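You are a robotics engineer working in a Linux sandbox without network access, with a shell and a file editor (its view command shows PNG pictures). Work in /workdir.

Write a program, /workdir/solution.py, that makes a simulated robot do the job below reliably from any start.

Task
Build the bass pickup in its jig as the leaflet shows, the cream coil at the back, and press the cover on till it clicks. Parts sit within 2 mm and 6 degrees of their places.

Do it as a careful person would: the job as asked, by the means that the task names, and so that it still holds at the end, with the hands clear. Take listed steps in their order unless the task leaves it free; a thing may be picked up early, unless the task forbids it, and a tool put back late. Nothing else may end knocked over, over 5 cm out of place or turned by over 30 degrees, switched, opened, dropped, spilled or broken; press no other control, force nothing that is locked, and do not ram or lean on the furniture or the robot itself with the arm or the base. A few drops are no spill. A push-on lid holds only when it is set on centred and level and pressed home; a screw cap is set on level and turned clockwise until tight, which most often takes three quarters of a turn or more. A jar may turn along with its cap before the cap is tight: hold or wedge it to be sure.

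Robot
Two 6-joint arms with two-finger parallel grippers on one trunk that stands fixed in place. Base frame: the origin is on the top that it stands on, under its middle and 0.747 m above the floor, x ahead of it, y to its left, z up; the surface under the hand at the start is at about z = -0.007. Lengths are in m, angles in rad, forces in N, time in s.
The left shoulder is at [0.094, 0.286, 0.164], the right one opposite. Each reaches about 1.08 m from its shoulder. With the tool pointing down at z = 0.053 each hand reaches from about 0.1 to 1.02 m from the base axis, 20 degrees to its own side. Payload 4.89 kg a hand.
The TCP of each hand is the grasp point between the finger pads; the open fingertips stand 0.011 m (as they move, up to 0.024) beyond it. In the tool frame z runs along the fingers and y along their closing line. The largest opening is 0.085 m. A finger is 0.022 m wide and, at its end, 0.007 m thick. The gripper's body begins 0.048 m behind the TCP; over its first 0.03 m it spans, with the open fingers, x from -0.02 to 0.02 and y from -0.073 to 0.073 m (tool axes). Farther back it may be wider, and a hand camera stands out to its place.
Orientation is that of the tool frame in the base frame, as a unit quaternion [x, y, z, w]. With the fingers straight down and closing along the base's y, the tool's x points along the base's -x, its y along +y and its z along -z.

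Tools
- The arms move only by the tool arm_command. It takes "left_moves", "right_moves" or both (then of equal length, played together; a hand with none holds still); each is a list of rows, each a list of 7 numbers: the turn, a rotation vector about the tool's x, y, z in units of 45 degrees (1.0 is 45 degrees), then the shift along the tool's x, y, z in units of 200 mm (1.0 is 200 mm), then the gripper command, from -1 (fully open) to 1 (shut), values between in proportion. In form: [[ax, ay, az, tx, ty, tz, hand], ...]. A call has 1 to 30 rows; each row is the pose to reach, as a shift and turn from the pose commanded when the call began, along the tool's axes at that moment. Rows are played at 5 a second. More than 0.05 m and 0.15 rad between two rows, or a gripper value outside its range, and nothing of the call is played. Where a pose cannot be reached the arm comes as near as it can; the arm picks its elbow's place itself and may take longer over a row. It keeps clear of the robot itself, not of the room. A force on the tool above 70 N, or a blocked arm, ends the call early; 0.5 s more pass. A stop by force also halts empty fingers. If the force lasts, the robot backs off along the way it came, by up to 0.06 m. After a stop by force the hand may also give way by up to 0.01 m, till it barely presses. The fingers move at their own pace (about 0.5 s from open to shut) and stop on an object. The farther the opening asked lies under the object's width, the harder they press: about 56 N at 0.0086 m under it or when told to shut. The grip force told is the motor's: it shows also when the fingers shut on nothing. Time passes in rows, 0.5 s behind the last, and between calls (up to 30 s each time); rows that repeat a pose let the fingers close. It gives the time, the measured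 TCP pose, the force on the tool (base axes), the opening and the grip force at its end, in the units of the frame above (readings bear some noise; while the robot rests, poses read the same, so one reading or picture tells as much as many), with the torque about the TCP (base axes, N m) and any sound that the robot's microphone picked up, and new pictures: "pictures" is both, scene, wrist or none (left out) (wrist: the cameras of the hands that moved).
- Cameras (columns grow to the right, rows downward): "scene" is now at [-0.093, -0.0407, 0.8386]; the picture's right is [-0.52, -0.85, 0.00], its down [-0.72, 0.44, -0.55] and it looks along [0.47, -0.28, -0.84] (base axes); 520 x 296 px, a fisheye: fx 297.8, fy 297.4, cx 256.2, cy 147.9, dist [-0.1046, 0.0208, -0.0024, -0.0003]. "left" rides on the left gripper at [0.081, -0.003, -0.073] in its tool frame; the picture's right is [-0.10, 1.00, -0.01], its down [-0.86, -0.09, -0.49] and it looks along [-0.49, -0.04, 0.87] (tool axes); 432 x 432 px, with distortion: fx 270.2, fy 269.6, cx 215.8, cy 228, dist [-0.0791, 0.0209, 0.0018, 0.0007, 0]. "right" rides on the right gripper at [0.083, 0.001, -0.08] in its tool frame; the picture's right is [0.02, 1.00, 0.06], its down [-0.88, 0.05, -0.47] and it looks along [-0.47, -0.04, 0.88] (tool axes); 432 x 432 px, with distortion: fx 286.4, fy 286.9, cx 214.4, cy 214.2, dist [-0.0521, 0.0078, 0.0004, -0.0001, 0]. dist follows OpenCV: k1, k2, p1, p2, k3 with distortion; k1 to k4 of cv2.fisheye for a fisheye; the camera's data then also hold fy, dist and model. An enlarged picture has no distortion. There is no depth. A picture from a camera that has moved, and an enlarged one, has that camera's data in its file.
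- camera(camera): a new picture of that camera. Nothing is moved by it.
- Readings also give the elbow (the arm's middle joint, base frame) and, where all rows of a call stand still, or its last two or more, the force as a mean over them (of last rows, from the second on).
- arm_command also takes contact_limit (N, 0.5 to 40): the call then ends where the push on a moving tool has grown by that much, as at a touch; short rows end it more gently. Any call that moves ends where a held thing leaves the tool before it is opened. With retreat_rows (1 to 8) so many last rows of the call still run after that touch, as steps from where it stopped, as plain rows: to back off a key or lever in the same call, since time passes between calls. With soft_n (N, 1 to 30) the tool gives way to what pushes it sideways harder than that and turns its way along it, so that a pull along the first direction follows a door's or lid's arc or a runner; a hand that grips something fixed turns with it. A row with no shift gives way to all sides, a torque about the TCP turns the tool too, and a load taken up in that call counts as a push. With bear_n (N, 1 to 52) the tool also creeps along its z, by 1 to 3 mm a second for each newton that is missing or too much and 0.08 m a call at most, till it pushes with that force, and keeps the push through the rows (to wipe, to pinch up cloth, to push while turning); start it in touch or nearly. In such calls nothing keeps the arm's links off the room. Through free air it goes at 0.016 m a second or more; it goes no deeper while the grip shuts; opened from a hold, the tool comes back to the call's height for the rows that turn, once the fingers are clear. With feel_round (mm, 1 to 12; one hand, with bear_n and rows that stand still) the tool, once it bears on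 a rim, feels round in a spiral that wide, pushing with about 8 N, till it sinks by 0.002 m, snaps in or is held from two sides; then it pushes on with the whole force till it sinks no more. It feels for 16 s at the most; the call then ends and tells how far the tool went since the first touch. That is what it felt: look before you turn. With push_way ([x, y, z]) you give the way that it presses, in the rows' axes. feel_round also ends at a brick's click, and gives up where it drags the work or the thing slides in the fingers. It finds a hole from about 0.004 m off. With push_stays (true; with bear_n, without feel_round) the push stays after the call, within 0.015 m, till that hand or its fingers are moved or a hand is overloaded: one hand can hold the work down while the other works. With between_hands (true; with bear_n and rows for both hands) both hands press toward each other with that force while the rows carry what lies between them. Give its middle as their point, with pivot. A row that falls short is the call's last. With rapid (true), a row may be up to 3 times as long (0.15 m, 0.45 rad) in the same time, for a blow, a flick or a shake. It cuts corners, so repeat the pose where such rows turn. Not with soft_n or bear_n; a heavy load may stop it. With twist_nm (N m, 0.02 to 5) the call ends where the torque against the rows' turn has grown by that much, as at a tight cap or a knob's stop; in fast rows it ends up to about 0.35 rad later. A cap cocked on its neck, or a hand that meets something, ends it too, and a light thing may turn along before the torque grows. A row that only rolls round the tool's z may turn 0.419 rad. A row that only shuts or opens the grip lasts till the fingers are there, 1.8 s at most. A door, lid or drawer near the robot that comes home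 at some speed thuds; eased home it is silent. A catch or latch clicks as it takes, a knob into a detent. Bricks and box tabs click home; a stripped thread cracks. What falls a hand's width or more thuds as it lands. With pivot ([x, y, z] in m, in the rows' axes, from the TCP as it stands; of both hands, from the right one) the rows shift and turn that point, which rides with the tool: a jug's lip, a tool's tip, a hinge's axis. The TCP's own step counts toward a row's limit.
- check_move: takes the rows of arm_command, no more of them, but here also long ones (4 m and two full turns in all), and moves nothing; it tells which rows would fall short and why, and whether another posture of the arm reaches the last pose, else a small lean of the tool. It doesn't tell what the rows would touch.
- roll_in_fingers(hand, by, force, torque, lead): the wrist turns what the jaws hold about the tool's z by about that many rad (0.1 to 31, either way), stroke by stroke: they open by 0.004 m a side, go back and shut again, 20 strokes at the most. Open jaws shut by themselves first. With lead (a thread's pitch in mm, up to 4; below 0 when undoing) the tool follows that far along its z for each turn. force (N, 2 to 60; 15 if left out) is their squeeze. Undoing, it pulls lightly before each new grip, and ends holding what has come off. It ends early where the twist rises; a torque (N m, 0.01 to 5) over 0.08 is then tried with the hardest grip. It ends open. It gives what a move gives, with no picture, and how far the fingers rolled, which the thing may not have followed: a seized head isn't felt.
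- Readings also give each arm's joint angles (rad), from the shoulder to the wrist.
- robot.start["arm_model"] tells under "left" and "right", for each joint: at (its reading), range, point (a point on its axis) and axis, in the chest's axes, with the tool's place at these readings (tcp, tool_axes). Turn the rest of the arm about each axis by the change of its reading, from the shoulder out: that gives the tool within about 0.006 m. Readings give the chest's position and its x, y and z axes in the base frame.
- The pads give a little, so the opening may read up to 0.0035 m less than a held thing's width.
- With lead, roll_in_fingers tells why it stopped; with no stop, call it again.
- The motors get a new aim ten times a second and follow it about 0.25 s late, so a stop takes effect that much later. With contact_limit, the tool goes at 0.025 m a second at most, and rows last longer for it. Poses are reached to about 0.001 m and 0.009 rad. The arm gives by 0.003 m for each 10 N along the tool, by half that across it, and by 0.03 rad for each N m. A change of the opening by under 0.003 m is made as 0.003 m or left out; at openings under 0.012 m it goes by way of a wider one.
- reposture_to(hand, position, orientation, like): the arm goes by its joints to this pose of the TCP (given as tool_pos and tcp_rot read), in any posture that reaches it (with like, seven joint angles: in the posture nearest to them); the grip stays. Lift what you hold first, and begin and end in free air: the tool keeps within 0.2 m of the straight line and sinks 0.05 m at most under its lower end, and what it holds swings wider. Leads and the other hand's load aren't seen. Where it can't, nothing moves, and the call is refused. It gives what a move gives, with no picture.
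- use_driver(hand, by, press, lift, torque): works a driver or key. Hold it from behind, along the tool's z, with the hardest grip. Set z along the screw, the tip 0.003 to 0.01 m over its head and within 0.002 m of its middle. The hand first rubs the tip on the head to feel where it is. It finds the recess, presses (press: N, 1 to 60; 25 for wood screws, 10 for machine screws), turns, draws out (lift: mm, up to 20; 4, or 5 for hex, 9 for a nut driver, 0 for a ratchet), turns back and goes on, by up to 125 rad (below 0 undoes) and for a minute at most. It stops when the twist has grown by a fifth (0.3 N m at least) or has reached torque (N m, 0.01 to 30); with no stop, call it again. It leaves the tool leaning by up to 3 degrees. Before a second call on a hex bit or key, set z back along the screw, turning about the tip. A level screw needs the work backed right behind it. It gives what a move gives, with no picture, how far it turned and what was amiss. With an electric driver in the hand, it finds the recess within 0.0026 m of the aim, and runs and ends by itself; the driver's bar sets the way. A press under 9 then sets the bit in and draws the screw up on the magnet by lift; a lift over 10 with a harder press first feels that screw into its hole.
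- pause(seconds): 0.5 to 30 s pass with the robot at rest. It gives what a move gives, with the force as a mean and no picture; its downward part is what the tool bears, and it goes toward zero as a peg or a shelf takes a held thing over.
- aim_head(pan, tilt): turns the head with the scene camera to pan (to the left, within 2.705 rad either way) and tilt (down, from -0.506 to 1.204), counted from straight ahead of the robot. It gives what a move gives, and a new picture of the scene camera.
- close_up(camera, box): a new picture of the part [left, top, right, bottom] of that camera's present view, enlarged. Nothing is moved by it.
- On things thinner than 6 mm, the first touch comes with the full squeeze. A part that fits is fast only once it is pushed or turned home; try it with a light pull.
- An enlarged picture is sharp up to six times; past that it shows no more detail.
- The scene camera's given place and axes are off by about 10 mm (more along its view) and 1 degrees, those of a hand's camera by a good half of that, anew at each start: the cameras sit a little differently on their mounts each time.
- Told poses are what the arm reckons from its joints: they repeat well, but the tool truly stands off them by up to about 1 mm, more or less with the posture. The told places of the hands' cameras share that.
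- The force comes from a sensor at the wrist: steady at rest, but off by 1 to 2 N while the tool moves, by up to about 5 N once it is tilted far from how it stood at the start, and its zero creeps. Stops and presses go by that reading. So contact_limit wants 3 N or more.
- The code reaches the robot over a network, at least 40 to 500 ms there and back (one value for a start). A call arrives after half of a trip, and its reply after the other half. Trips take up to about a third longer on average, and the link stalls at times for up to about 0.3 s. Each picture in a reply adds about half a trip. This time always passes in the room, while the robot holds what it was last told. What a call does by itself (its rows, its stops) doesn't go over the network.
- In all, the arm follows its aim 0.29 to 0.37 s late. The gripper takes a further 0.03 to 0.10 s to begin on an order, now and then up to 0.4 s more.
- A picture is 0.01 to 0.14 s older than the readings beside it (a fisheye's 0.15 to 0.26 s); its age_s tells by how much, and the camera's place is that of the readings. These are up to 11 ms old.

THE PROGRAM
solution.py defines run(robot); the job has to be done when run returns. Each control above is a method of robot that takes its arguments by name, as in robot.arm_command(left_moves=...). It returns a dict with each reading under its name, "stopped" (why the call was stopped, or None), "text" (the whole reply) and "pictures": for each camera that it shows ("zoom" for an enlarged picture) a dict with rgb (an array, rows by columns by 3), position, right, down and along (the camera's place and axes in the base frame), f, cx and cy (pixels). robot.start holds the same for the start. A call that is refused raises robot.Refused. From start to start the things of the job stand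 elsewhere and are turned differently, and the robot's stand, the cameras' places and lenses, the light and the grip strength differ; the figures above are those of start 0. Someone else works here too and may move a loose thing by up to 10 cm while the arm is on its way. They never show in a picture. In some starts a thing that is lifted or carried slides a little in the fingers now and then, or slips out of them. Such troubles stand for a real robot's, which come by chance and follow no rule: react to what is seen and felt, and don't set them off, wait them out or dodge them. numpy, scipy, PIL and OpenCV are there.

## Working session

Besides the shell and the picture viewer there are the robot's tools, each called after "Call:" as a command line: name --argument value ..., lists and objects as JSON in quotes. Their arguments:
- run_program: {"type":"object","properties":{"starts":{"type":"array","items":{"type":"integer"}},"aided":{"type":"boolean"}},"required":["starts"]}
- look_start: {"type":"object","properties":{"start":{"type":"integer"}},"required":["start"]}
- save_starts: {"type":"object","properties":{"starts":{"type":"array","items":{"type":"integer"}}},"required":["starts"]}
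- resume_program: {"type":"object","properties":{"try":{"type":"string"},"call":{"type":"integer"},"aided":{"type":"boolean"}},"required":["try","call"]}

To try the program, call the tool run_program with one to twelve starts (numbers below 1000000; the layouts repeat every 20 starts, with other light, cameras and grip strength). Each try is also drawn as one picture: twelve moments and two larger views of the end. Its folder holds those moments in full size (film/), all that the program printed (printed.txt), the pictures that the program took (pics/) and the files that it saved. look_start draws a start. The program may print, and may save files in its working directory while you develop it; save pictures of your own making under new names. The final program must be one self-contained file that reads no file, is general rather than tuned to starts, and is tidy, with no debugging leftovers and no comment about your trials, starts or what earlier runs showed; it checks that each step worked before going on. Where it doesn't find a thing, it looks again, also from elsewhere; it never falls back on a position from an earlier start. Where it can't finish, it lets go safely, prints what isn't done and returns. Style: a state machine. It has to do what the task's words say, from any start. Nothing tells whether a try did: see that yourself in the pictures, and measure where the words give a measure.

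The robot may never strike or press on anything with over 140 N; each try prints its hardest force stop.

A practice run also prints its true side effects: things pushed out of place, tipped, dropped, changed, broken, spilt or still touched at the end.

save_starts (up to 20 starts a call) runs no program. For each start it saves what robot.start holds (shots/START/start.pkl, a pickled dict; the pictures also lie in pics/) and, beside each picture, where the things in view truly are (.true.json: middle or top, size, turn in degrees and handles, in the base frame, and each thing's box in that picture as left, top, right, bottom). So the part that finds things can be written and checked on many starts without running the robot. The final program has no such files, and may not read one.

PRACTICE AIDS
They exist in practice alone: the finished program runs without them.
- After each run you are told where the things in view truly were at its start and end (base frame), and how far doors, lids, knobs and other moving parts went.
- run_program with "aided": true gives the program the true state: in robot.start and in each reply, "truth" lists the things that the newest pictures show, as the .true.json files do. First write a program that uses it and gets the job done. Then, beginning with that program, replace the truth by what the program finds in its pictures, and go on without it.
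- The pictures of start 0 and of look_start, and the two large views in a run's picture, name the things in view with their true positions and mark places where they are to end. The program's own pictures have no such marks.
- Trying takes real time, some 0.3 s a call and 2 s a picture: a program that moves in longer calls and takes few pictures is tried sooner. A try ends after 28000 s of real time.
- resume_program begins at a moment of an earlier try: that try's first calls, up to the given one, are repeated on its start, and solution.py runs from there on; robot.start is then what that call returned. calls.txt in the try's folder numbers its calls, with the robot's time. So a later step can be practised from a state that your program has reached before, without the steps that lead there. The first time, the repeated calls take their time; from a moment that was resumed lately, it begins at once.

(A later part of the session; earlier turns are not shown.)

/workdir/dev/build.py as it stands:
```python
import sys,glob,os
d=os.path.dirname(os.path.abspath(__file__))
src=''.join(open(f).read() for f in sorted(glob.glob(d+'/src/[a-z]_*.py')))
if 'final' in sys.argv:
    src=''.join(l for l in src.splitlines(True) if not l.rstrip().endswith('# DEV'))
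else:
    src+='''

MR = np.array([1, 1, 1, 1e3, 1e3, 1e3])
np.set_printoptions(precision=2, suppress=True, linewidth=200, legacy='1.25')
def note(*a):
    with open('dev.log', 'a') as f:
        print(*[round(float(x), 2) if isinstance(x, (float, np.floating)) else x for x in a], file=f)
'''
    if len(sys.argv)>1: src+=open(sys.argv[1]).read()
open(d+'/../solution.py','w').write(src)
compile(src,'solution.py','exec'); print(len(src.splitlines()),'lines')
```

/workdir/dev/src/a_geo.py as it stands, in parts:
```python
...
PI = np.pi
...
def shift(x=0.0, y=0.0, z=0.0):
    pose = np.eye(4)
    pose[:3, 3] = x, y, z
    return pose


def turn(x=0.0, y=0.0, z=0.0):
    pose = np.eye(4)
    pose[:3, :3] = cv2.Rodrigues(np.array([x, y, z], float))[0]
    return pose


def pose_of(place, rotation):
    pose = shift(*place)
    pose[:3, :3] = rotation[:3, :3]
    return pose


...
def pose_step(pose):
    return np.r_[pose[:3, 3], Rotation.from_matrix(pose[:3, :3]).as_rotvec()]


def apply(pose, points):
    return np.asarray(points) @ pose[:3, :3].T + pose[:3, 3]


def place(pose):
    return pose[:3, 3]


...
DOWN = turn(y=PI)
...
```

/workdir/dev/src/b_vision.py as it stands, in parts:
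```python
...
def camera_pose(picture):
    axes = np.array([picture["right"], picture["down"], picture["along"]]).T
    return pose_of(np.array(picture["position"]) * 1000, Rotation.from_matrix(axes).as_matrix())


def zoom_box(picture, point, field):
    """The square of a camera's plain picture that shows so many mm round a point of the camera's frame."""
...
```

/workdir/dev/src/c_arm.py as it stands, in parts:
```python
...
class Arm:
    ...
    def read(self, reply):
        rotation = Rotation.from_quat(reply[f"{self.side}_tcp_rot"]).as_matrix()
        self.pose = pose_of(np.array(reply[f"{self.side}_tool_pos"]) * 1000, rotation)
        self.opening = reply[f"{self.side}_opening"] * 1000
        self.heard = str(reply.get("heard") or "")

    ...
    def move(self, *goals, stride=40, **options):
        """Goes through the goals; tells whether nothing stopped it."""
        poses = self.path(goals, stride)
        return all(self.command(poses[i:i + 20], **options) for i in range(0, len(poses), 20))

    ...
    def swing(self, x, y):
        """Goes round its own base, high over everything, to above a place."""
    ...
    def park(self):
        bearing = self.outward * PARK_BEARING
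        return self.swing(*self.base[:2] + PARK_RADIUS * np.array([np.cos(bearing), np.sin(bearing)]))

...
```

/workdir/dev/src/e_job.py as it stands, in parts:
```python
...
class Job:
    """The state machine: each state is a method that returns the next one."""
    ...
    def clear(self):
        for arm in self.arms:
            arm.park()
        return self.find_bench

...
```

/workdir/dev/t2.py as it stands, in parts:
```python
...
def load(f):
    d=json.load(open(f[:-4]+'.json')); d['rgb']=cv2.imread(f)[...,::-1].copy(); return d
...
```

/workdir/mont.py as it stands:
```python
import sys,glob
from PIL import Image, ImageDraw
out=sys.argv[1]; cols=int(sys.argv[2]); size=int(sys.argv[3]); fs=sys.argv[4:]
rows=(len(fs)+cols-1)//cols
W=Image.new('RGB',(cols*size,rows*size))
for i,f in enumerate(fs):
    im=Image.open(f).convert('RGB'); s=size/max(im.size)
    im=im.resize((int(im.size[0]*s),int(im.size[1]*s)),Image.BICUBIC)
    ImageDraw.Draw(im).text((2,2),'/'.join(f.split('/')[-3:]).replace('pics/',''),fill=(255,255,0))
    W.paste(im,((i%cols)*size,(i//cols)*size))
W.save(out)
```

```bash
cd /workdir && grep -v '  cmd' runs/008_start0/dev.log | cut -c1-200 | head -150
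```

```text
STATE clear 
STATE find_bench 
  rough [236.87  48.93  -0.67] 1.63 0.79
  sight [247.03  44.98  15.63] -1.52 0.81
  sight [248.    49.7   18.07] -1.52 0.83
  sight [243.62  52.46  14.85] -1.52 0.87
  sight [244.79  50.94  13.6 ] -1.52 0.74
  sight [237.5   49.41  15.11] -1.52 0.84
  sight [237.35  51.66  16.62] -1.52 0.8
  sight [237.44  50.7   16.48] -1.52 0.77
  CAL right [242.13  47.9   18.5 ] -1.52 scale 98.18 [-2.84 -1.42  0.22  2.59 -7.42 -4.4 ] miss 0.18
  head [ 1.64 -1.17  0.62 11.85 -1.16  6.05]
  seen cover [343.8  -10.74  16.43] 5.52 True 0.85
  seen cream coil [228.43 224.25  11.26] 92.85 True 0.61
  seen black coil [304.51 168.4   11.26] 148.42 True 0.69
  seen magnet [170.39 222.84   8.35] 59.46 True 0.66
  seen pole [224.2  149.55  16.63] 0.0 True 0.62
  seen pole [ 162.23 -208.05   16.63] -0.0 True 0.57
  seen pole [ 96.02 -99.92   4.85] -0.0 True 0.51
  seen pole [252.79  12.11  37.22] 0.0 True 0.5
  seen pole [226.15  10.44  37.22] -0.0 True 0.49
  seen pole [178.4  -94.11  16.63] -0.0 True 0.49
  seen pole [ 91.8  -75.92   4.85] -0.0 True 0.48
  seen pole [259.87   3.84  27.04] -0.0 True 0.48
  seen pole [143.02 128.88  16.63] 0.0 True 0.47
  seen pole [249.18  83.32  37.22] 0.0 True 0.44
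STATE choose magnet
STATE locate magnet
  plan right cost 6.59 gap 2.5 yaw 59.46 lean 0.0 refused 0
  near [(0.64, True), (0.32, True), (0.32, True), (0.29, True)] [(array([0.26, 0.76, 0.7 ]), 0.65), (array([-11.97, -20.68,   1.46]), 0.35), (array([-15.27, -26.23,   4.42]), 0.34)]
STATE grasp magnet
  plan right cost 8.52 gap 2.5 yaw 58.93 lean -0.0 refused 0
  second [169.23 220.42  14.43] moved [-1.42 -3.18  5.38] foot 6.04 uv [-179.32  -65.08] 0.76
STATE carry magnet
STATE insert magnet
  hold still [ 0.61  0.    0.05 -0.1  -3.78  5.29] 0.81 free [  0.93   0.03  -0.41  -0.66 -10.89   5.07] 0.82
  hold still [-0.09 -0.21 -0.03  0.15 -1.54 -0.9 ] 0.71 free [  0.47  -0.17  -0.99   0.29 -16.96  -0.57] 0.77
  jig [ 0.03  0.08  0.35  0.07 -1.71  1.61] 0.72
  inserted [ 0.4   0.52 -4.54  1.67 -2.93  1.64]
STATE insert magnet
  hold still [ 0.34  0.32  0.05 -0.26  3.27  1.21] 0.76 free [-0.68  0.3   1.62 -0.16 24.44 -0.99] 0.79
  hold still [-0.22  0.02 -0.02  0.02 -0.83  0.38] 0.74 free [ -2.62  -0.07   1.66   0.4  -82.46  -4.18] 0.82
  jig [-0.15 -0.2   0.48  1.75 -2.55  1.46] 0.72
  inserted [ 0.39 -0.52 -3.38 -0.93  6.23 -4.34]
STATE insert magnet
  hold still [ 0.09  0.19 -0.    0.24  0.14 -2.28] 0.39 free [  1.29  -0.05   0.11   0.12 106.81   3.52] 0.77
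  hold still [-0.08 -0.27 -0.06  0.21  2.22 -1.06] 0.69 free [ 0.52 -0.35 -0.9   0.7  -8.53 -2.79] 0.72
  jig [ -0.35  -0.05   0.17   5.6  -13.66   0.73] 0.63
  inserted [-0.24 -0.67 -6.99 -5.45  2.19  1.28]
STATE insert magnet
  hold still [ 0.05  0.36 -0.   -0.15 -1.75  0.34] 0.77 free [  0.99   0.37  -1.3   -0.97 -19.06   2.37] 0.79
  hold still [ 0.34 -0.09  0.02  0.22  0.32  1.  ] 0.75 free [  1.25  -0.11  -1.25   0.85 -16.45   1.95] 0.77
  jig [-0.39 -0.22  0.35  6.15 -7.45  1.2 ] 0.67
  inserted [-0.04 -0.31  0.18  1.15  0.08 -8.06]
STATE verify magnet
  jig [ 0.07 -0.25  0.59 -1.24 -4.39  2.27] 0.76
  VERIFY magnet [ 0.5   0.07  0.51 -6.11 25.82 12.45] 0.84 [4.33 4.24 4.21] 4.58
STATE choose cream coil
STATE locate cream coil
  plan right cost 0.1 gap 5 yaw 92.85 lean 0.0 refused 0
  near [(0.79, True), (0.45, True), (0.42, True), (0.3, True)] [(array([ 0.22, -1.07,  0.4 ]), 0.79), (array([-0.67, 16.6 ,  0.63]), 0.45), (array([  1.15, -18.75,   0.36]), 0.42)]
STATE grasp cream coil
  plan right cost 0.1 gap 5 yaw 92.95 lean -0.0 refused 0
  second [228.6  223.14  12.02] moved [-0.05 -0.04  0.36] foot 0.7 uv [-178.96   -4.54] 0.84
STATE carry cream coil
STATE insert cream coil
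  hold still [-0.14  0.23  0.08 -0.8  -2.1   0.69] 0.82 free [-0.3   0.22  0.28 -2.5   0.12  0.69] 0.82
  hold still [ 0.23 -0.36  0.04 -0.22  1.98 -0.6 ] 0.8 free [ 0.21 -0.36  0.08 -0.22  2.46 -0.57] 0.8
  jig [-0.27  0.07  0.53 -4.83 -0.47  0.75] 0.72
  inserted [ 0.22 -0.1  -0.52 -2.63  0.42  0.82]
STATE verify cream coil
  jig [-0.19 -0.14  0.41 -3.24 -1.85  1.62] 0.74
  VERIFY cream coil [ 0.75 -0.13  1.12  8.78 -8.87 -0.74] 0.77 [5.26 5.1  4.86] 4.61
STATE choose black coil
STATE locate black coil
  plan right cost 0.3 gap 5 yaw -31.58 lean 0.0 refused 0
  near [(0.75, True), (0.46, True), (0.36, True), (0.3, True)] [(array([ 0.83, -0.75, -0.36]), 0.76), (array([15.66, -9.86,  0.2 ]), 0.46), (array([-14.1 ,   8.49,  -0.69]), 0.37)]
STATE grasp black coil
  plan right cost 0.3 gap 5 yaw -31.38 lean 0.0 refused 0
  second [305.07 167.63  11.39] moved [-0.27 -0.02  0.49] foot 0.11 uv [-118.48   70.32] 0.75
STATE locate black coil
  plan right cost 0.3 gap 5 yaw -31.4 lean -0.0 refused 0
  near [(0.22, True), (0.19, True)] [(array([-15.03,   1.82,   1.12]), 0.24), (array([-21.69,   6.29,  -0.22]), 0.18)]
STATE pass_over black coil
STATE choose black coil
STATE survey black coil
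  seen cover [343.8  -10.74  16.43] 5.52 True 0.86
  seen black coil [245.71 199.39  11.26] 146.77 True 0.74
  seen pole [224.26 149.56  16.63] 0.0 True 0.62
  seen pole [ 162.23 -207.98   16.63] -0.0 True 0.56
  seen pole [260.02   3.74  27.04] 0.0 True 0.55
  seen pole [ 96.03 -99.92   4.85] -0.0 True 0.52
  seen pole [178.4  -94.06  16.63] -0.0 True 0.49
  seen pole [143.02 128.87  16.63] 0.0 True 0.49
  seen pole [ 91.81 -75.9    4.85] -0.0 True 0.49
  seen pole [224.11  10.15  37.22] 0.0 True 0.45
  seen pole [124.57 240.71  16.63] 0.0 True 0.44
  seen pole [ 205.09 -264.85    4.85] -0.0 True 0.44
STATE choose black coil
STATE locate black coil
  plan right cost 0.3 gap 5 yaw 146.77 lean -0.0 refused 0
  near [(0.74, True), (0.45, True), (0.35, True), (0.32, True)] [(array([-0.19, -0.68, -0.42]), 0.75), (array([-15.27,   9.1 ,  -0.78]), 0.45), (array([ 14.93, -10.36,   0.26]), 0.36)]
STATE grasp black coil
  plan right cost 0.3 gap 5 yaw 147.07 lean 0.0 refused 0
  second [245.68 198.88  11.86] moved [0.16 0.16 1.02] foot 0.51 uv [-153.39   11.55] 0.76
STATE carry black coil
STATE insert black coil
  hold still [ 0.1   0.05  0.05 -0.28 -1.44  1.49] 0.71 free [ 0.03  0.04  0.15 -0.58 -0.27  1.46] 0.71
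  hold still [-0.21 -0.13 -0.11 -0.54  2.83  2.5 ] 0.71 free [ 0.03 -0.11 -0.44 -1.17 -1.38  2.14] 0.72
  jig [  0.     0.07   1.01  -2.65 -12.14   2.15] 0.61
  inserted [-0.24  0.3  -3.42  2.37 -0.46  2.54]
STATE verify black coil
  jig [ -0.14  -0.02   1.42  -0.52 -10.93   1.82] 0.66
  VERIFY black coil [-0.05  0.02 -0.3  14.73  1.51 -5.9 ] 0.78 [4.15 4.02 3.98] 4.67
STATE choose pole 1 of the cream coil
STATE locate pole 1 of the cream coil
  plan right cost 0.0 gap 5 yaw 60.0 lean 0.0 refused 0
  near [(0.67, True), (0.21, False), (0.21, False), (0.19, False)] [(array([ 0.51, -0.01, -0.07]), 0.68), (array([ -2.51,  -4.79, -14.51]), 0.22), (array([ 12.85,   8.51, -16.28]), 0.23)]
STATE grasp pole 1 of the cream coil
  plan right cost 0.0 gap 5 yaw 60.0 lean -0.0 refused 0
  second [224.54 149.26  17.6 ] moved [-0.23 -0.29  1.04] foot 0.96 uv [-104.03  -12.56] 0.78
STATE carry pole 1 of the cream coil
STATE insert pole 1 of the cream coil
  hold still [  0.23  -0.07  -0.01  -5.63 -19.46   0.  ] 0.68 free [  0.3   -0.08  -0.06 -11.89 -25.43  -0.03] 0.69
  hold still [-0.14 -0.05  0.06 -5.61  2.13 -0.  ] 0.66 free [ -0.14  -0.19   0.12 -16.33   0.07   0.66] 0.67
  jig [ 0.47  0.26 -0.1  -1.89  0.87  0.86] 0.66
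  inserted [-0.15 -0.26 -4.88 -2.61 -3.24  3.82]
STATE verify pole 1 of the cream coil
  jig [  0.43  -0.05   0.61 -13.61   0.54   3.55] 0.57
  VERIFY pole 1 of the cream coil [-0.    0.   -0.2  -0.91  0.74  0.  ] 0.6 [5.15 5.05 4.96] 4.67
STATE choose pole 2 of the cream coil
STATE locate pole 2 of the cream coil
  plan right cost 0.0 gap 5 yaw 30.0 lean -0.0 refused 0
  near [(0.67, True), (0.29, False), (0.22, False), (0.21, False)] [(array([ 1.32,  2.48, -1.96]), 0.69), (array([ 0.37,  1.11, -6.13]), 0.29), (array([-6.7 ,  4.08, -8.5 ]), 0.22)]
STATE grasp pole 2 of the cream coil
  plan right cost 0.0 gap 5 yaw 30.0 lean -0.0 refused 0
  second [ 163.21 -205.72   15.28] moved [-0.34 -0.22  0.61] foot -1.36 uv [253.83 -93.62] 0.72
STATE carry pole 2 of the cream coil
STATE insert pole 2 of the cream coil
  hold still [-0.06  0.42  0.17  2.96 16.41  0.  ] 0.63 free [-0.33  0.27  0.57  6.21 16.35 -0.03] 0.64
  hold still [ 0.32 -0.08  0.12  1.49 10.69  0.01] 0.61 free [-0.17 -0.3   0.87 10.11  8.56 -0.04] 0.64
  jig [  0.29  -0.2   -0.19 -12.98  -5.24   2.32] 0.48
  inserted [-0.61 -0.52 -6.87 -1.61 -8.63 -6.71]
STATE verify pole 2 of the cream coil
  jig [-0.02  0.41  1.11 -9.2  -8.76  3.8 ] 0.54
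  VERIFY pole 2 of the cream coil [ 0.01 -0.09 -0.86  5.28 -3.73  0.  ] 0.72 [4.56 4.42 4.34] 4.6
STATE choose pole 3 of the cream coil
STATE locate pole 3 of the cream coil
  plan right cost 5.51 gap 5 yaw 105.0 lean -0.52 refused 0
  near [(0.36, False), (0.19, True), (0.18, False), (0.16, False)] [(array([ 14.46,  19.89, -11.6 ]), 0.68), (array([ -6.35, -14.91,  -3.65]), 0.22), (array([ 24.25, -24.03,  -1.78]), 0.21)]
```

```bash
cd /workdir && awk '/STATE grasp magnet/,/STATE verify magnet/' runs/008_start0/dev.log | grep -E 'cmd|STATE' | cut -c1-175 | head -32; grep -E 'STATE (pass|surv|give|drop)|VERIFY|inserted|second' runs/008_start0/dev.log | tail -n +19 | cut -c1-150 | head -60
```

```text
STATE grasp magnet
  cmd r 1 [170.5 223.9  91.5] err [-0.19  0.28  0.02 -2.48 -3.37  0.08] F [-0.1, -0.3, 0.2] open 85.1 0.1    t 67.3
  cmd r 4 [170.9 224.   53.2] err [-0.48 -0.01 -0.18 -2.48 -3.37  0.08] F [0.1, -0.4, -0.3] open 16.0 0.0    t 68.8
  cmd r 2 [169.2 220.   45.5] err [ 0.35 -0.19 -0.09  2.57  4.9   1.74] F [0.3, -0.3, -0.4] open 16.0 0.1 {'contact_limit': 6}   t 70.1
  cmd r 3 [169.5 221.   37. ] err [-0.67  0.06 -0.09 -2.39 -2.55 -7.19] F [0.1, -0.6, -0.1] open 16.0 0.1 {'contact_limit': 5}   t 71.4
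  cmd r 3 [169.6 221.   37.1] err [-0.05 -0.09 -0.1   0.   -0.    1.73] F [0.1, -0.6, 0.4] open 11.2 33.0    t 72.9
STATE carry magnet
  cmd r 3 [169.3 220.2  78.7] err [ 0.84 -0.14  0.32 -0.    0.   -1.73] F [0.0, -0.5, -0.2] open 11.2 32.7    t 74.2
  cmd r 8 [241.2  48.8  79.3] err [-0.24  0.94 -0.6   2.31  5.38  4.78] F [-0.4, -0.2, -0.7] open 11.2 32.0    t 76.5
STATE insert magnet
  cmd r 5 [242.3  47.9  56.6] err [ 0.2  -0.11  0.02  2.56 -4.05 -0.53] F [-0.3, -0.3, -0.3] open 11.2 32.9 {'contact_limit': 6}   t 78.5
  cmd r 1 [242.4  48.   55.6] err [ 0.07 -0.31 -0.15  0.06  4.11  1.63] F [0.0, -0.6, -0.9] open 11.2 32.6    t 79.9
  cmd r 1 [241.3  48.   54.3] err [ 0.01  0.79 -0.35 -6.82 -3.16  1.56] F [-0.1, -0.1, 0.1] open 11.2 32.6    t 80.8
  cmd r 5 [241.6  47.7  50.5] err [ 0.4   0.52 -4.84  1.67 -2.93  1.64] F [0.6, -0.2, 0.9] open 11.2 32.6 {'contact_limit': 8} stopped in row 4 (right hand): the force on the 
  cmd r 2 [241.6  48.5  58.3] err [-0.8  -0.04  0.19 -1.38 -1.45 -0.01] F [0.1, -0.1, -0.5] open 11.2 32.4    t 83.3
STATE insert magnet
  cmd r 1 [242.7  47.5  58.3] err [ 0.17 -0.25 -0.4   0.57 -1.11  0.43] F [0.3, -0.4, -0.5] open 11.2 32.8 {'contact_limit': 6}   t 84.5
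  cmd r 3 [242.2  52.1  53.7] err [ 0.18 -0.43 -0.09  0.53  4.86 -4.27] F [0.3, -0.6, -0.4] open 11.2 32.7    t 86.3
  cmd r 1 [241.   52.   51.4] err [ 0.13  0.77  0.71  1.78 -2.23  2.91] F [-0.1, -0.5, 0.0] open 11.2 32.1    t 87.2
  cmd r 4 [242.3  52.2  47.5] err [ 0.42 -0.52 -3.68 -0.93  6.23 -4.34] F [-0.4, -0.9, 1.0] open 11.2 33.0 {'contact_limit': 8} stopped in row 4 (right hand): the force on the
  cmd r 2 [242.3  52.5  55.3] err [-0.32 -0.02  0.17 -0.    0.    0.  ] F [0.1, -0.7, -0.9] open 11.2 32.3    t 90.0
STATE insert magnet
  cmd r 1 [241.5  49.   57.1] err [-0.38  0.38 -0.92 -0.95 -5.88  0.95] F [0.3, -0.5, -0.2] open 11.2 32.6 {'contact_limit': 6}   t 91.2
  cmd r 2 [241.4  48.5  53.1] err [0.73 0.25 0.31 3.04 2.42 1.29] F [-0.1, -0.2, -0.3] open 11.2 32.5    t 92.8
  cmd r 1 [241.3  49.7  51.9] err [-0.49  0.29  0.01  3.04  2.42  1.29] F [-0.3, -0.4, 0.1] open 11.2 32.4    t 93.7
  cmd r 5 [242.3  49.4  50.9] err [-0.24 -0.67 -7.29 -5.45  2.19  1.28] F [0.2, -0.3, 1.0] open 11.2 32.6 {'contact_limit': 8} stopped in row 4 (right hand): the force on the 
  cmd r 2 [242.1  50.6  58.6] err [-1.21  0.14  0.3  -0.    0.   -0.  ] F [0.2, -0.7, -0.6] open 11.2 32.7    t 96.2
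STATE insert magnet
  cmd r 1 [242.1  48.2  56.1] err [ 1.09 -0.08 -0.18  3.18  0.67  0.95] F [0.2, -0.8, -0.7] open 11.2 32.9 {'contact_limit': 6}   t 97.5
  cmd r 1 [241.9  49.6  54.3] err [-0.88 -0.22 -0.72  2.62 -1.28  0.43] F [-0.1, -0.5, -0.3] open 11.2 32.9    t 98.8
  cmd r 1 [241.   48.6  52.1] err [ 0.06  0.74 -0.02 -5.87 -1.5   0.44] F [-0.2, -0.8, -0.2] open 11.2 32.8    t 99.8
  cmd r 5 [242.1  48.7  43.9] err [-0.04 -0.31 -0.12  1.15  0.08 -8.06] F [-0.9, -1.1, 3.0] open 11.2 32.8 {'contact_limit': 8}   t 101.5
  second [ 163.21 -205.72   15.28] moved [-0.34 -0.22  0.61] foot -1.36 uv [253.83 -93.62] 0.72
  inserted [-0.61 -0.52 -6.87 -1.61 -8.63 -6.71]
  VERIFY pole 2 of the cream coil [ 0.01 -0.09 -0.86  5.28 -3.73  0.  ] 0.72 [4.56 4.42 4.34] 4.6
STATE pass_over pole 3 of the cream coil
  second [ 96.5  -98.21   5.74] moved [-0.   -0.68  1.49] foot -10.9 uv [ 140.96 -155.83] 0.69
  inserted [ 0.04  0.11 -5.46  0.57 -0.35 -2.27]
  VERIFY pole 3 of the cream coil [ -0.43  -0.04  -1.08   1.34 -11.06   0.  ] 0.3 [4.96 4.86 4.76] 4.49
  second [178.5  -93.54  17.06] moved [-0.3  -0.21  0.78] foot 0.42 uv [140.52 -72.17] 0.77
  inserted [-0.61 -0.26 -5.33  1.68  1.    0.64]
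  VERIFY pole 4 of the cream coil [-0.23  0.27  0.23 -6.49 -7.   -0.01] 0.41 [4.69 4.57 4.48] 4.41
  second [143.55 128.62  17.46] moved [-0.12 -0.34  1.85] foot 0.82 uv [-87.29 -96.04] 0.76
  inserted [ 0.18  0.62 -4.87  2.22 -5.97  3.5 ]
  VERIFY pole 1 of the black coil [ 0.1  -0.11 -0.36  3.97  3.56  0.  ] 0.82 [5.13 5.03 4.94] 4.5
  second [ 92.26 -74.36   6.23] moved [-0.45 -0.48  1.9 ] foot -10.4 uv [ 116.48 -158.88] 0.83
  inserted [-0.23  0.08 -3.78  4.73 -3.96 -0.22]
  VERIFY pole 2 of the black coil [ 0.37 -0.22 -0.21  4.76 10.53 -0.  ] 0.82 [5.21 5.11 5.01] 4.51
STATE pass_over pole 3 of the black coil
  second [131.21 245.89  -5.08] moved [ 1.07  2.56 -6.24] foot -21.72 uv [-207.23 -102.41] 0.44
  second [132.05 246.3    2.26] moved [ 0.43 -0.43 -0.6 ] foot -7.01 uv [-207.6  -101.53] 0.24
STATE pass_over pole 3 of the black coil
  second [ 204.9  -262.4     4.89] moved [-0.35  0.36  1.19] foot -11.76 uv [313.68 -54.2 ] 0.82
  inserted [ 0.1   0.32 -4.15 -1.82  2.65 -1.08]
  VERIFY pole 3 of the black coil [-0.13 -0.13 -2.52  3.6  -3.16  0.  ] 0.85 [5.   4.96 4.91] 4.35
STATE survey pole 4 of the black coil
  second [128.32 259.54   9.64] moved [ -0.29   8.4  -14.73] foot -7.0 uv [-221.27 -104.64] 0.26
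  second [131.53 245.87  -4.83] moved [ 1.24  2.91 -8.2 ] foot -21.47 uv [-207.19 -102.08] 0.38
  second [132.07 246.43   2.39] moved [ 0.13 -0.19 -0.13] foot -6.89 uv [-207.74 -101.51] 0.22
  second [128.48 259.77   8.49] moved [ -1.89   8.2  -13.27] foot -8.15 uv [-221.49 -104.46] 0.26
  second [131.16 245.4   -3.78] moved [ 1.03  2.36 -7.07] foot -20.41 uv [-206.74 -102.49] 0.43
  second [131.65 246.58  -5.85] moved [ 4.22  0.14 -4.91] foot -22.49 uv [-207.91 -101.93] 0.37
  second [128.86 254.51  15.15] moved [ -0.7    8.52 -13.78] foot -1.49 uv [-216.12 -104.35] 0.23
  second [131.63 246.56  -6.07] moved [ 1.06  2.9  -8.28] foot -22.7 uv [-207.89 -101.95] 0.4
  second [131.12 245.33  -3.8 ] moved [ 0.75  2.52 -5.7 ] foot -20.44 uv [-206.66 -102.53] 0.44
  second [132.09 246.2    2.35] moved [ 0.49 -0.33 -0.66] foot -6.93 uv [-207.5 -101.5] 0.22
  second [128.73 259.26   7.63] moved [ -1.74   8.52 -15.64] foot -9.0 uv [-220.96 -104.23] 0.29
  second [131.27 245.74  -4.25] moved [ 0.89  2.7  -7.6 ] foot -20.88 uv [-207.08 -102.36] 0.4
  second [132.21 246.13   2.78] moved [ 0.15 -0.39 -0.1 ] foot -6.5 uv [-207.42 -101.39] 0.19
STATE give_up pole 4 of the black coil
```

```bash
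cd /workdir && cat > dev/x1.py <<'E'

def run(robot):
    job=Job(robot); job.clear(); arm=job.arms[0]
    arm.swing(280,0)
    rng=np.random.default_rng(0)
    for k in range(5):
        goal=shift(280+rng.normal()*20,rng.normal()*20,150)@turn(z=PI/2)@DOWN
        arm.move(shift(z=30)@goal); arm.move(shift(z=12)@goal,stride=5)
        out=[place(arm.pose)-place(goal)-[0,0,12]]
        goal=shift(*rng.normal(size=2)*0.7)@goal
        for z in (10,9,8,7,0):
            arm.move(pose_of(place(goal)+[0,0,z],arm.pose),stride=2,**({'contact_limit':8} if z==0 else {})); out.append(place(arm.pose)-place(goal)-[0,0,z])
        print(*[np.round(o,1) for o in out],(pose_step(inv(goal)@arm.pose)*MR)[3:].round())
    lens=robot.aim_head(pan=0,tilt=0.9)['pictures']['scene']
    robot.close_up(camera='scene',box=zoom_box(lens,apply(inv(camera_pose(lens)),(600,50,120)),560))
E
python dev/build.py dev/x1.py
```

```text
1173 lines
```

Call:
run_program --starts '[1,2,3]' --aided true

```text
start 1: the program ran to its end; ended at 69 s after 45 calls; force stops 0; side effects: none; picture: runs/009_start1/film.png
truly, at the start (base frame, m): bar magnet middle [0.159, 0.186, 0.016], turned 93.0 degrees; cream coil middle [0.21, 0.139, 0.012], turned -117.0 degrees; black coil middle [0.274, 0.204, 0.012], turned -84.0 degrees; pole piece middle [0.392, -0.104, 0.018], turned -121.0 degrees; pole piece middle [0.357, -0.043, 0.018], turned -78.0 degrees; pole piece middle [0.357, -0.072, 0.018], turned -167.0 degrees; pole piece middle [0.324, -0.033, 0.018], turned -81.0 degrees; pickup cover middle [0.328, 0.056, 0.018], turned -165.0 degrees; pickup leaflet middle [0.549, 0.075, 0.127], turned -83.0 degrees; blue band t-shirt middle [0.628, 0.448, 0.036], its own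 corners (two of the hem, then the upper outer ends) [[0.608, 0.558, -0.004], [0.652, 0.433, -0.005], [0.496, 0.528, -0.004], [0.683, 0.525, -0.005]], the middle of its top edge [0.609, 0.32, -0.003], 13% lying open; pickup kit board middle [0.278, 0.022, 0.008], turned -84.0 degrees; pickup base plate middle [0.235, 0.017, 0.025], turned -84.0 degrees
truly, at the end (base frame, m): bar magnet middle [0.159, 0.186, 0.016], turned 93.0 degrees; cream coil middle [0.21, 0.139, 0.012], turned -117.0 degrees; black coil middle [0.274, 0.204, 0.012], turned -84.0 degrees; pole piece middle [0.392, -0.104, 0.018], turned -121.0 degrees; pole piece middle [0.357, -0.043, 0.018], turned -78.0 degrees; pole piece middle [0.249, -0.065, 0.018], turned -54.0 degrees; pole piece middle [0.357, -0.072, 0.018], turned -167.0 degrees; pole piece middle [0.171, -0.133, 0.018], turned 157.0 degrees; pole piece middle [0.324, -0.033, 0.018], turned -81.0 degrees; pole piece middle [0.121, -0.159, -0.001], turned -149.0 degrees; pole piece middle [0.109, -0.077, 0.006], turned -4.0 degrees; pickup cover middle [0.328, 0.056, 0.018], turned -165.0 degrees; pickup base plate middle [0.235, 0.017, 0.025], turned -84.0 degrees; pickup kit board middle [0.278, 0.022, 0.008], turned -84.0 degrees; pickup leaflet middle [0.549, 0.075, 0.127], turned -83.0 degrees
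[-0.  -0.1 -0.1] [-0.4 -0.4  0. ] [ 0.3 -0.  -0.2] [0.  0.5 0.3] [-0.3 -0.6 -0.2] [ 0.2 -0.2  0.4] [ 1.  1. -0.]
[ 0.  -0.2  0.5] [ 0.3 -0.3  0. ] [-0.5  0.5  0.1] [ 0.3 -0.2  0.1] [ 0.1 -0.5  0. ] [-0.2  0.3 -0.2] [ 1. -1. -0.]
[0.1 0.5 0.5] [ 0.  -1.   0.4] [ 0.5  0.8 -0.9] [-0.6 -0.1  0.1] [ 0.2 -0.7 -0.2] [0.3 0.7 0. ] [-3.  0. -0.]
[ 0.5  0.1 -0.6] [0.3 0.1 0.8] [ 0.4  0.3 -0.2] [-0.4 -0.4 -0.4] [-0.4 -0.4  0.6] [ 0.4  0.2 -0.8] [-3.  0. -0.]
[0.5 0.2 0.2] [-0.2  0.2  0.2] [ 0.3 -0.6  0.1] [-0.2  0.4 -0.1] [-0.2  0.2 -0.1] [ 0.7 -0.3  0.2] [ 7. -4. -0.]

start 2: the program ran to its end; ended at 66 s after 44 calls; force stops 0; side effects: none; picture: runs/009_start2/film.png
truly, at the start (base frame, m): bar magnet middle [0.253, 0.156, 0.021], turned 87.0 degrees; cream coil middle [0.316, 0.152, 0.017], turned -93.0 degrees; black coil middle [0.418, 0.055, 0.017], turned 113.0 degrees; pole piece middle [0.477, -0.19, 0.022], turned -7.0 degrees; pole piece middle [0.415, -0.171, 0.022], turned -33.0 degrees; pickup cover middle [0.45, -0.087, 0.022], turned 88.0 degrees; pickup leaflet middle [0.631, -0.051, 0.131], turned -93.0 degrees; blue band t-shirt middle [0.766, 0.332, 0.04], its own corners (two of the hem, then the upper outer ends) [[0.763, 0.445, 0.0], [0.787, 0.314, 0.0], [0.648, 0.432, 0.0], [0.832, 0.401, -0.001]], the middle of its top edge [0.727, 0.209, 0.001], 13% lying open
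truly, at the end (base frame, m): bar magnet middle [0.253, 0.156, 0.021], turned 87.0 degrees; cream coil middle [0.316, 0.152, 0.017], turned -93.0 degrees; black coil middle [0.418, 0.055, 0.017], turned 113.0 degrees; pole piece middle [0.281, 0.124, 0.022], turned -92.0 degrees; pole piece middle [0.227, 0.103, 0.022], turned -60.0 degrees; pickup cover middle [0.45, -0.087, 0.022], turned 88.0 degrees; pickup base plate middle [0.311, -0.032, 0.03], turned -93.0 degrees; pickup kit board middle [0.354, -0.035, 0.012], turned -93.0 degrees; pickup leaflet middle [0.631, -0.051, 0.131], turned -93.0 degrees
[-0.3  0.2 -0.2] [ 0.3 -0.3  0.5] [ 0.1 -0.2 -0.7] [0.7 0.7 0.4] [-0.7  0.3  0.3] [ 0.1 -0.2 -0.6] [-1. -1. -0.]
[ 0.3 -0.1  0.1] [-0.4  0.2 -0.4] [ 0.5 -0.4  0.7] [-0.2  0.2 -0.3] [-0.4  0.1 -0.3] [0.5 0.  0.4] [ 1. -1. -0.]
[ 0.3 -0.4  0. ] [-0.3 -0.1 -0.2] [ 0.   1.  -0.2] [ 0.6 -0.6  0.8] [-0.3  0.1 -0.4] [-0.1 -0.  -0.5] [-3.  0. -0.]
[ 0.1  0.2 -0.1] [ 0.2 -0.7  0.3] [-0.1  0.6  0.4] [-0.5 -0.2 -0.5] [ 0.7 -0.   0.7] [-0.4 -0.  -0.6] [-3.  0. -0.]
[0.4 0.8 0. ] [-0.1 -0.1  0.2] [-0.2 -0.3  0. ] [0.3 0.6 0. ] [-0.1 -0.  -0.1] [ 0.2 -0.1  0.1] [-1. -1. -0.]

start 3: the program ran to its end; ended at 75 s after 45 calls; force stops 0; side effects: none; picture: runs/009_start3/film.png
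truly, at the start (base frame, m): bar magnet middle [0.226, 0.191, 0.017], turned -103.0 degrees; cream coil middle [0.231, 0.129, 0.013], turned -145.0 degrees; black coil middle [0.336, 0.174, 0.013], turned -97.0 degrees; pole piece middle [0.435, -0.036, 0.019], turned 127.0 degrees; pole piece middle [0.459, 0.073, 0.019], turned -23.0 degrees; pickup cover middle [0.361, 0.013, 0.018], turned -159.0 degrees; pickup leaflet middle [0.584, -0.018, 0.128], turned -96.0 degrees; blue band t-shirt middle [0.734, 0.339, 0.037], its own corners (two of the hem, then the upper outer ends) [[0.738, 0.451, -0.003], [0.754, 0.32, -0.003], [0.622, 0.446, -0.003], [0.805, 0.403, -0.004]], the middle of its top edge [0.688, 0.218, -0.002], 13% lying open
truly, at the end (base frame, m): bar magnet middle [0.226, 0.191, 0.017], turned -103.0 degrees; cream coil middle [0.231, 0.129, 0.013], turned -145.0 degrees; black coil middle [0.336, 0.174, 0.013], turned -97.0 degrees; pole piece middle [0.347, -0.153, 0.019], turned -179.0 degrees; pole piece middle [0.435, -0.036, 0.019], turned 127.0 degrees; pole piece middle [0.24, -0.07, 0.019], turned 144.0 degrees; pole piece middle [0.101, -0.099, 0.007], turned 98.0 degrees; pole piece middle [0.459, 0.073, 0.019], turned -23.0 degrees; pole piece middle [0.355, -0.07, 0.019], turned 84.0 degrees; pickup cover middle [0.361, 0.013, 0.018], turned -159.0 degrees; pickup base plate middle [0.258, 0.003, 0.026], turned -97.0 degrees; pickup kit board middle [0.3, -0.002, 0.009], turned -97.0 degrees; pickup leaflet middle [0.584, -0.018, 0.128], turned -96.0 degrees
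[-0.  -0.2 -0.5] [-0.6 -0.3  0.7] [ 0.8  0.6 -0.7] [-0.4 -0.3  0.6] [ 0.3 -0.6 -0.6] [-0.2  0.7  0.3] [-1. -1.  6.]
[ 0.1  0.2 -0.1] [ 0.3  0.5 -0.2] [ 0.6  0.1 -0.2] [-1.  -0.5  0.8] [ 0.6  0.1 -0.2] [-0.7 -0.1 -0.4] [-1.  4. -3.]
[0.3 0.7 0. ] [ 0.3 -0.5  0.1] [-0.4  0.8  0.4] [ 0.3 -0.3  0.3] [ 0.5 -0.3 -0.6] [-0.6 -0.   0. ] [ 3. -3.  6.]
[-0.1 -0.2  0.2] [-0.2  0.7  0.1] [-0.5 -0.3  0.1] [ 0.4 -0.7  0.2] [-0.2  0.9  0. ] [-0.  -0.6 -0.7] [ 1. -4.  6.]
[ 0.4  0.4 -0.2] [ 0.1 -0.4  0.7] [-0.6  0.9 -0.3] [ 0.2 -0.4 -0.3] [ 0.2 -0.4  0.6] [-0.8 -0.1 -0.2] [-0. -6. -3.]
```

```bash
cd /workdir && cat > dev/x1.py <<'E'

def run(robot):
    import pickle
    job=Job(robot); job.arms[1].park(); arm=job.arms[0]
    arm.swing(280,0)
    goal=shift(280,0,150)@turn(z=PI/2)@DOWN
    arm.move(goal); L=[]
    def step(d,n=1,**kw):
        r=robot.arm_command(right_moves=[[0,0,0,*(np.array(d)/200*(k+1)/n).tolist(),-1] for k in range(n)],**kw); arm.read(r)
        L.append((d,arm.pose,r['right_joint angles']))
    for k in range(5): step([0,0,0])
    for d in ([.1,0,0],[-.1,0,0],[0,.1,0],[0,-.1,0],[0,0,.2],[0,0,-.2]):
        for k in range(25): step(d)
    for k in range(6):
        step([0,0,8],4); step([0,0,-8],4)
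    for k in range(3):
        step([0,0,8],4,contact_limit=8); step([0,0,-8],4)
    pickle.dump(L,open('ramp.pkl','wb'))
E
python dev/build.py dev/x1.py; python mont.py pics/m.png 3 520 runs/009_start{1,2,3}/pics/*zoom.png
```

```text
1176 lines
```

Call:
run_program --starts '[0]' --aided true

```text
start 0: the program ran to its end; ended at 181 s after 179 calls; force stops 0; side effects: none; picture: runs/010_start0/film.png
truly, at the start (base frame, m): bar magnet middle [0.169, 0.219, 0.015], turned -121.0 degrees; cream coil middle [0.229, 0.222, 0.011], turned -87.0 degrees; black coil middle [0.305, 0.167, 0.011], turned -32.0 degrees; pickup cover middle [0.343, -0.011, 0.016], turned -175.0 degrees; pickup leaflet middle [0.578, 0.085, 0.126], turned -95.0 degrees; blue band t-shirt middle [0.654, 0.458, 0.035], its own corners (two of the hem, then the upper outer ends) [[0.639, 0.569, -0.005], [0.677, 0.442, -0.005], [0.526, 0.545, -0.005], [0.713, 0.533, -0.006]], the middle of its top edge [0.629, 0.331, -0.004], 13% lying open; pickup kit board middle [0.284, 0.049, 0.006], turned -87.0 degrees; pickup base plate middle [0.242, 0.047, 0.023], turned -87.0 degrees
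truly, at the end (base frame, m): bar magnet middle [0.169, 0.219, 0.015], turned -121.0 degrees; cream coil middle [0.229, 0.222, 0.011], turned -87.0 degrees; black coil middle [0.305, 0.167, 0.011], turned -32.0 degrees; pole piece middle [0.225, 0.149, 0.016], turned -129.0 degrees; pole piece middle [0.295, -0.074, 0.016], turned -106.0 degrees; pole piece middle [0.178, -0.094, 0.016], turned 138.0 degrees; pickup cover middle [0.343, -0.011, 0.016], turned -175.0 degrees; pickup base plate middle [0.242, 0.047, 0.023], turned -87.0 degrees; pickup kit board middle [0.284, 0.049, 0.006], turned -87.0 degrees; pickup leaflet middle [0.578, 0.085, 0.126], turned -95.0 degrees
```

View /workdir/pics/m.png

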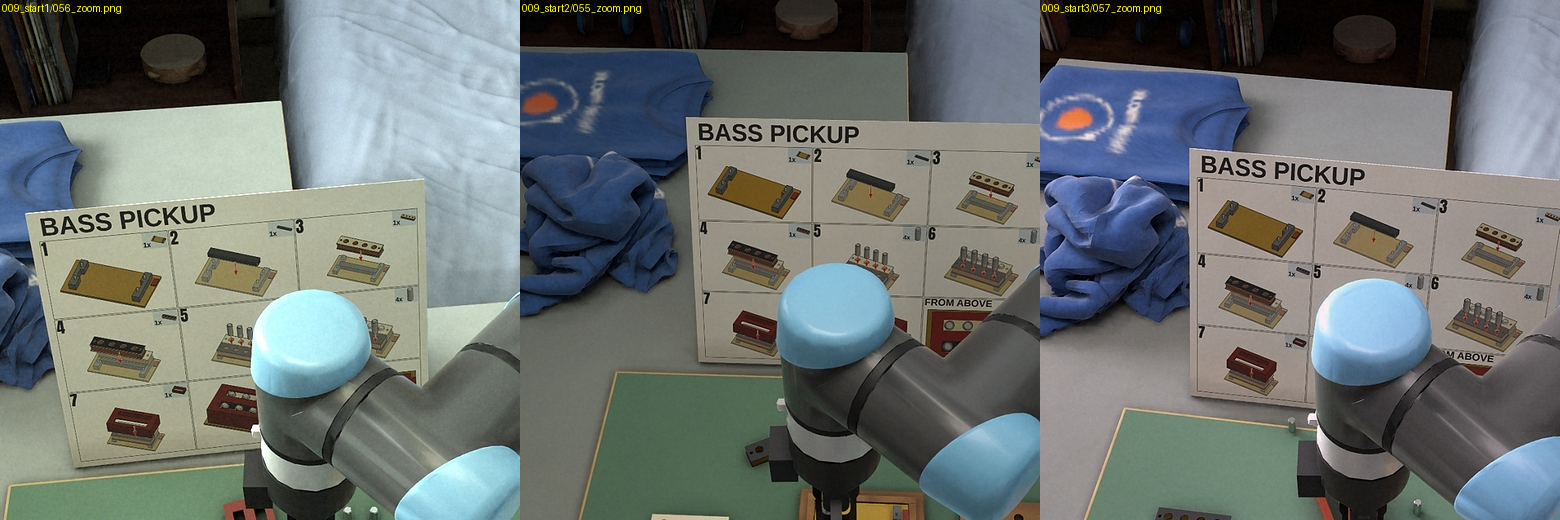

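```bash
cd /workdir && python - <<'E'
import pickle,numpy as np
from scipy.spatial.transform import Rotation as R
np.set_printoptions(precision=2,suppress=True,linewidth=200)
L=pickle.load(open('runs/010_start0/ramp.pkl','rb'))
P0=L[0][1]; c=np.cumsum([l[0] for l in L],0); m=np.array([(np.linalg.inv(P0)@l[1])[:3,3] for l in L]); q=np.array([l[2] for l in L])
w=np.array([R.from_matrix((np.linalg.inv(P0)@l[1])[:3,:3]).as_rotvec() for l in L])*1e3
for i in list(range(3,22))+list(range(105,113))+list(range(155,len(L))): print(i,c[i],m[i]-c[i],w[i].round(),((q[i]-q[0])*1e3).round().astype(int))
print((m-c).std(0))
E
```

```text
3 [0. 0. 0.] [-0.  0. -0.] [-0.  0. -0.] [ 0  0  0 -2  0  0  0]
4 [0. 0. 0.] [-0.  0. -0.] [-0.  0. -0.] [ 0  0  0 -2  0  0  0]
5 [0.1 0.  0. ] [-0.1  0.  -0. ] [-0.  0. -0.] [ 0  0  0 -2  0  0  0]
6 [0.2 0.  0. ] [-0.2  0.  -0. ] [-0.  0. -0.] [ 0  0  0 -2  0  0  0]
7 [0.3 0.  0. ] [-0.3  0.  -0. ] [-0.  0. -0.] [ 0  0  0 -2  0  0  0]
8 [0.4 0.  0. ] [-0.4  0.  -0. ] [-0.  0. -0.] [ 0  0  0 -2  0  0  0]
9 [0.5 0.  0. ] [-0.5  0.  -0. ] [-0.  0. -0.] [ 0  0  0 -2  0  0  0]
10 [0.6 0.  0. ] [-0.6  0.  -0. ] [-0.  0. -0.] [ 0  0  0 -2  0  0  0]
11 [0.7 0.  0. ] [-0.7  0.  -0. ] [-0.  0. -0.] [ 0  0  0 -2  0  0  0]
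12 [0.8 0.  0. ] [-0.8  0.  -0. ] [-0.  0. -0.] [ 0  0  0 -2  0  0  0]
13 [0.9 0.  0. ] [-0.9  0.  -0. ] [-0.  0. -0.] [ 0  0  0 -2  0  0  0]
14 [1. 0. 0.] [-0.1  0.5  0.1] [-0.  0. -0.] [ 0 -2  0  2  2  0 -2]
15 [1.1 0.  0. ] [-0.3  0.4 -0. ] [-0.  0. -0.] [ 0 -2  0  2  2  0 -2]
16 [1.2 0.  0. ] [-0.4  0.4 -0. ] [-0.  0. -0.] [ 0 -2  0  2  2  0 -2]
17 [1.3 0.  0. ] [ 0.3 -0.5  0.2] [-0.  0. -0.] [-3 -2  0  2  2  0 -4]
18 [1.4 0.  0. ] [ 0.2 -0.5  0.2] [-0.  0. -0.] [-3 -2  0  2  2  0 -4]
19 [1.5 0.  0. ] [ 0.1 -0.5  0.2] [-0.  0. -0.] [-3 -2  0  2  2  0 -4]
20 [1.6 0.  0. ] [-0.  -0.5  0.2] [-0.  0. -0.] [-3 -2  0  2  2  0 -4]
21 [1.7 0.  0. ] [-0.1 -0.5  0.2] [-0.  0. -0.] [-3 -2  0  2  2  0 -4]
105 [-0.  -0.   0.2] [-0.  -0.2  0.4] [-0.  0. -0.] [0 2 0 0 2 0 0]
106 [-0.  -0.   0.4] [ 0.1 -0.1  0.2] [-0.  0. -0.] [0 2 0 0 2 0 0]
107 [-0.  -0.   0.6] [-0.  -0.1  0. ] [-0.  0. -0.] [0 2 0 0 2 0 0]
108 [-0.  -0.   0.8] [-0.  -0.2 -0.2] [-0.  0. -0.] [0 2 0 0 2 0 0]
109 [-0. -0.  1.] [ 0.1 -0.1 -0.4] [-0.  0. -0.] [0 2 0 0 2 0 0]
110 [-0.  -0.   1.2] [-0.  -0.1  0.4] [-0.  0. -0.] [0 2 0 2 5 0 0]
111 [-0.  -0.   1.4] [-0.  -0.1  0.1] [-0.  0. -0.] [0 2 0 2 5 0 0]
112 [-0.  -0.   1.6] [-0.  -0.1  0. ] [-0.  0. -0.] [0 2 0 2 5 0 0]
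155 [-0. -0.  8.] [ 0.1  -0.18  0.  ] [-0.  0. -0.] [ 0 12  0 11 25  0  0]
156 [-0. -0.  0.] [0.3 0.2 0.2] [-0.  0. -0.] [0 0 0 0 2 0 0]
157 [-0. -0.  8.] [-0.1   0.02  0.4 ] [-0.  0. -0.] [ 0 12  0 12 25  0  0]
158 [-0. -0.  0.] [-0.7 -0.4  0.4] [-0.  0. -0.] [ 0  2  0 -2  2  0  0]
159 [-0. -0.  8.] [-0.7  -0.58 -0.1 ] [-0.  0. -0.] [ 0 14  0  9 25  0  0]
160 [-0. -0.  0.] [-0.4 -0.2  0. ] [-0.  0. -0.] [ 0  2  0 -2  0  0  0]
161 [-0. -0.  8.] [-0.4  -0.18  0.2 ] [-0.  0. -0.] [ 0 12  0 11 25  0  0]
162 [-0. -0.  0.] [-0.2  0.  -0.1] [-0.  0. -0.] [0 2 0 0 2 0 0]
163 [-0. -0.  8.] [-0.2  -0.08  0.2 ] [-0.  0. -0.] [ 0 12  0 12 25  0  0]
164 [-0. -0.  0.] [0.2 0.4 0.5] [-0.  0. -0.] [0 0 0 0 2 0 0]
165 [-0. -0.  8.] [-0.5  -0.28 -0.1 ] [-0.  0. -0.] [ 0 12  0 11 25  0  0]
166 [-0. -0.  0.] [0.  0.1 0.2] [-0.  0. -0.] [0 2 0 0 2 0 0]
167 [-0. -0.  8.] [0.   0.02 0.3 ] [-0.  0. -0.] [ 0 12  0 11 25  0  0]
168 [-0. -0.  0.] [-0.1  0.3  0.5] [-0.  0. -0.] [0 0 0 0 2 0 0]
169 [-0. -0.  8.] [-0.7  -0.07  0.2 ] [-0.  0. -0.] [ 0 12  0 11 25  0  0]
170 [-0. -0.  0.] [-0.3  0.3  0.4] [-0.  0. -0.] [0 2 0 0 2 0 0]
171 [-0. -0.  8.] [-0.2   0.22  0.1 ] [-0.  0. -0.] [ 0 12  0 11 25  0  0]
172 [-0. -0.  0.] [-0.8 -0.1  0.4] [-0.  0. -0.] [ 2  3  0 -2  2  0  0]
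[0.31 0.25 0.25]
```

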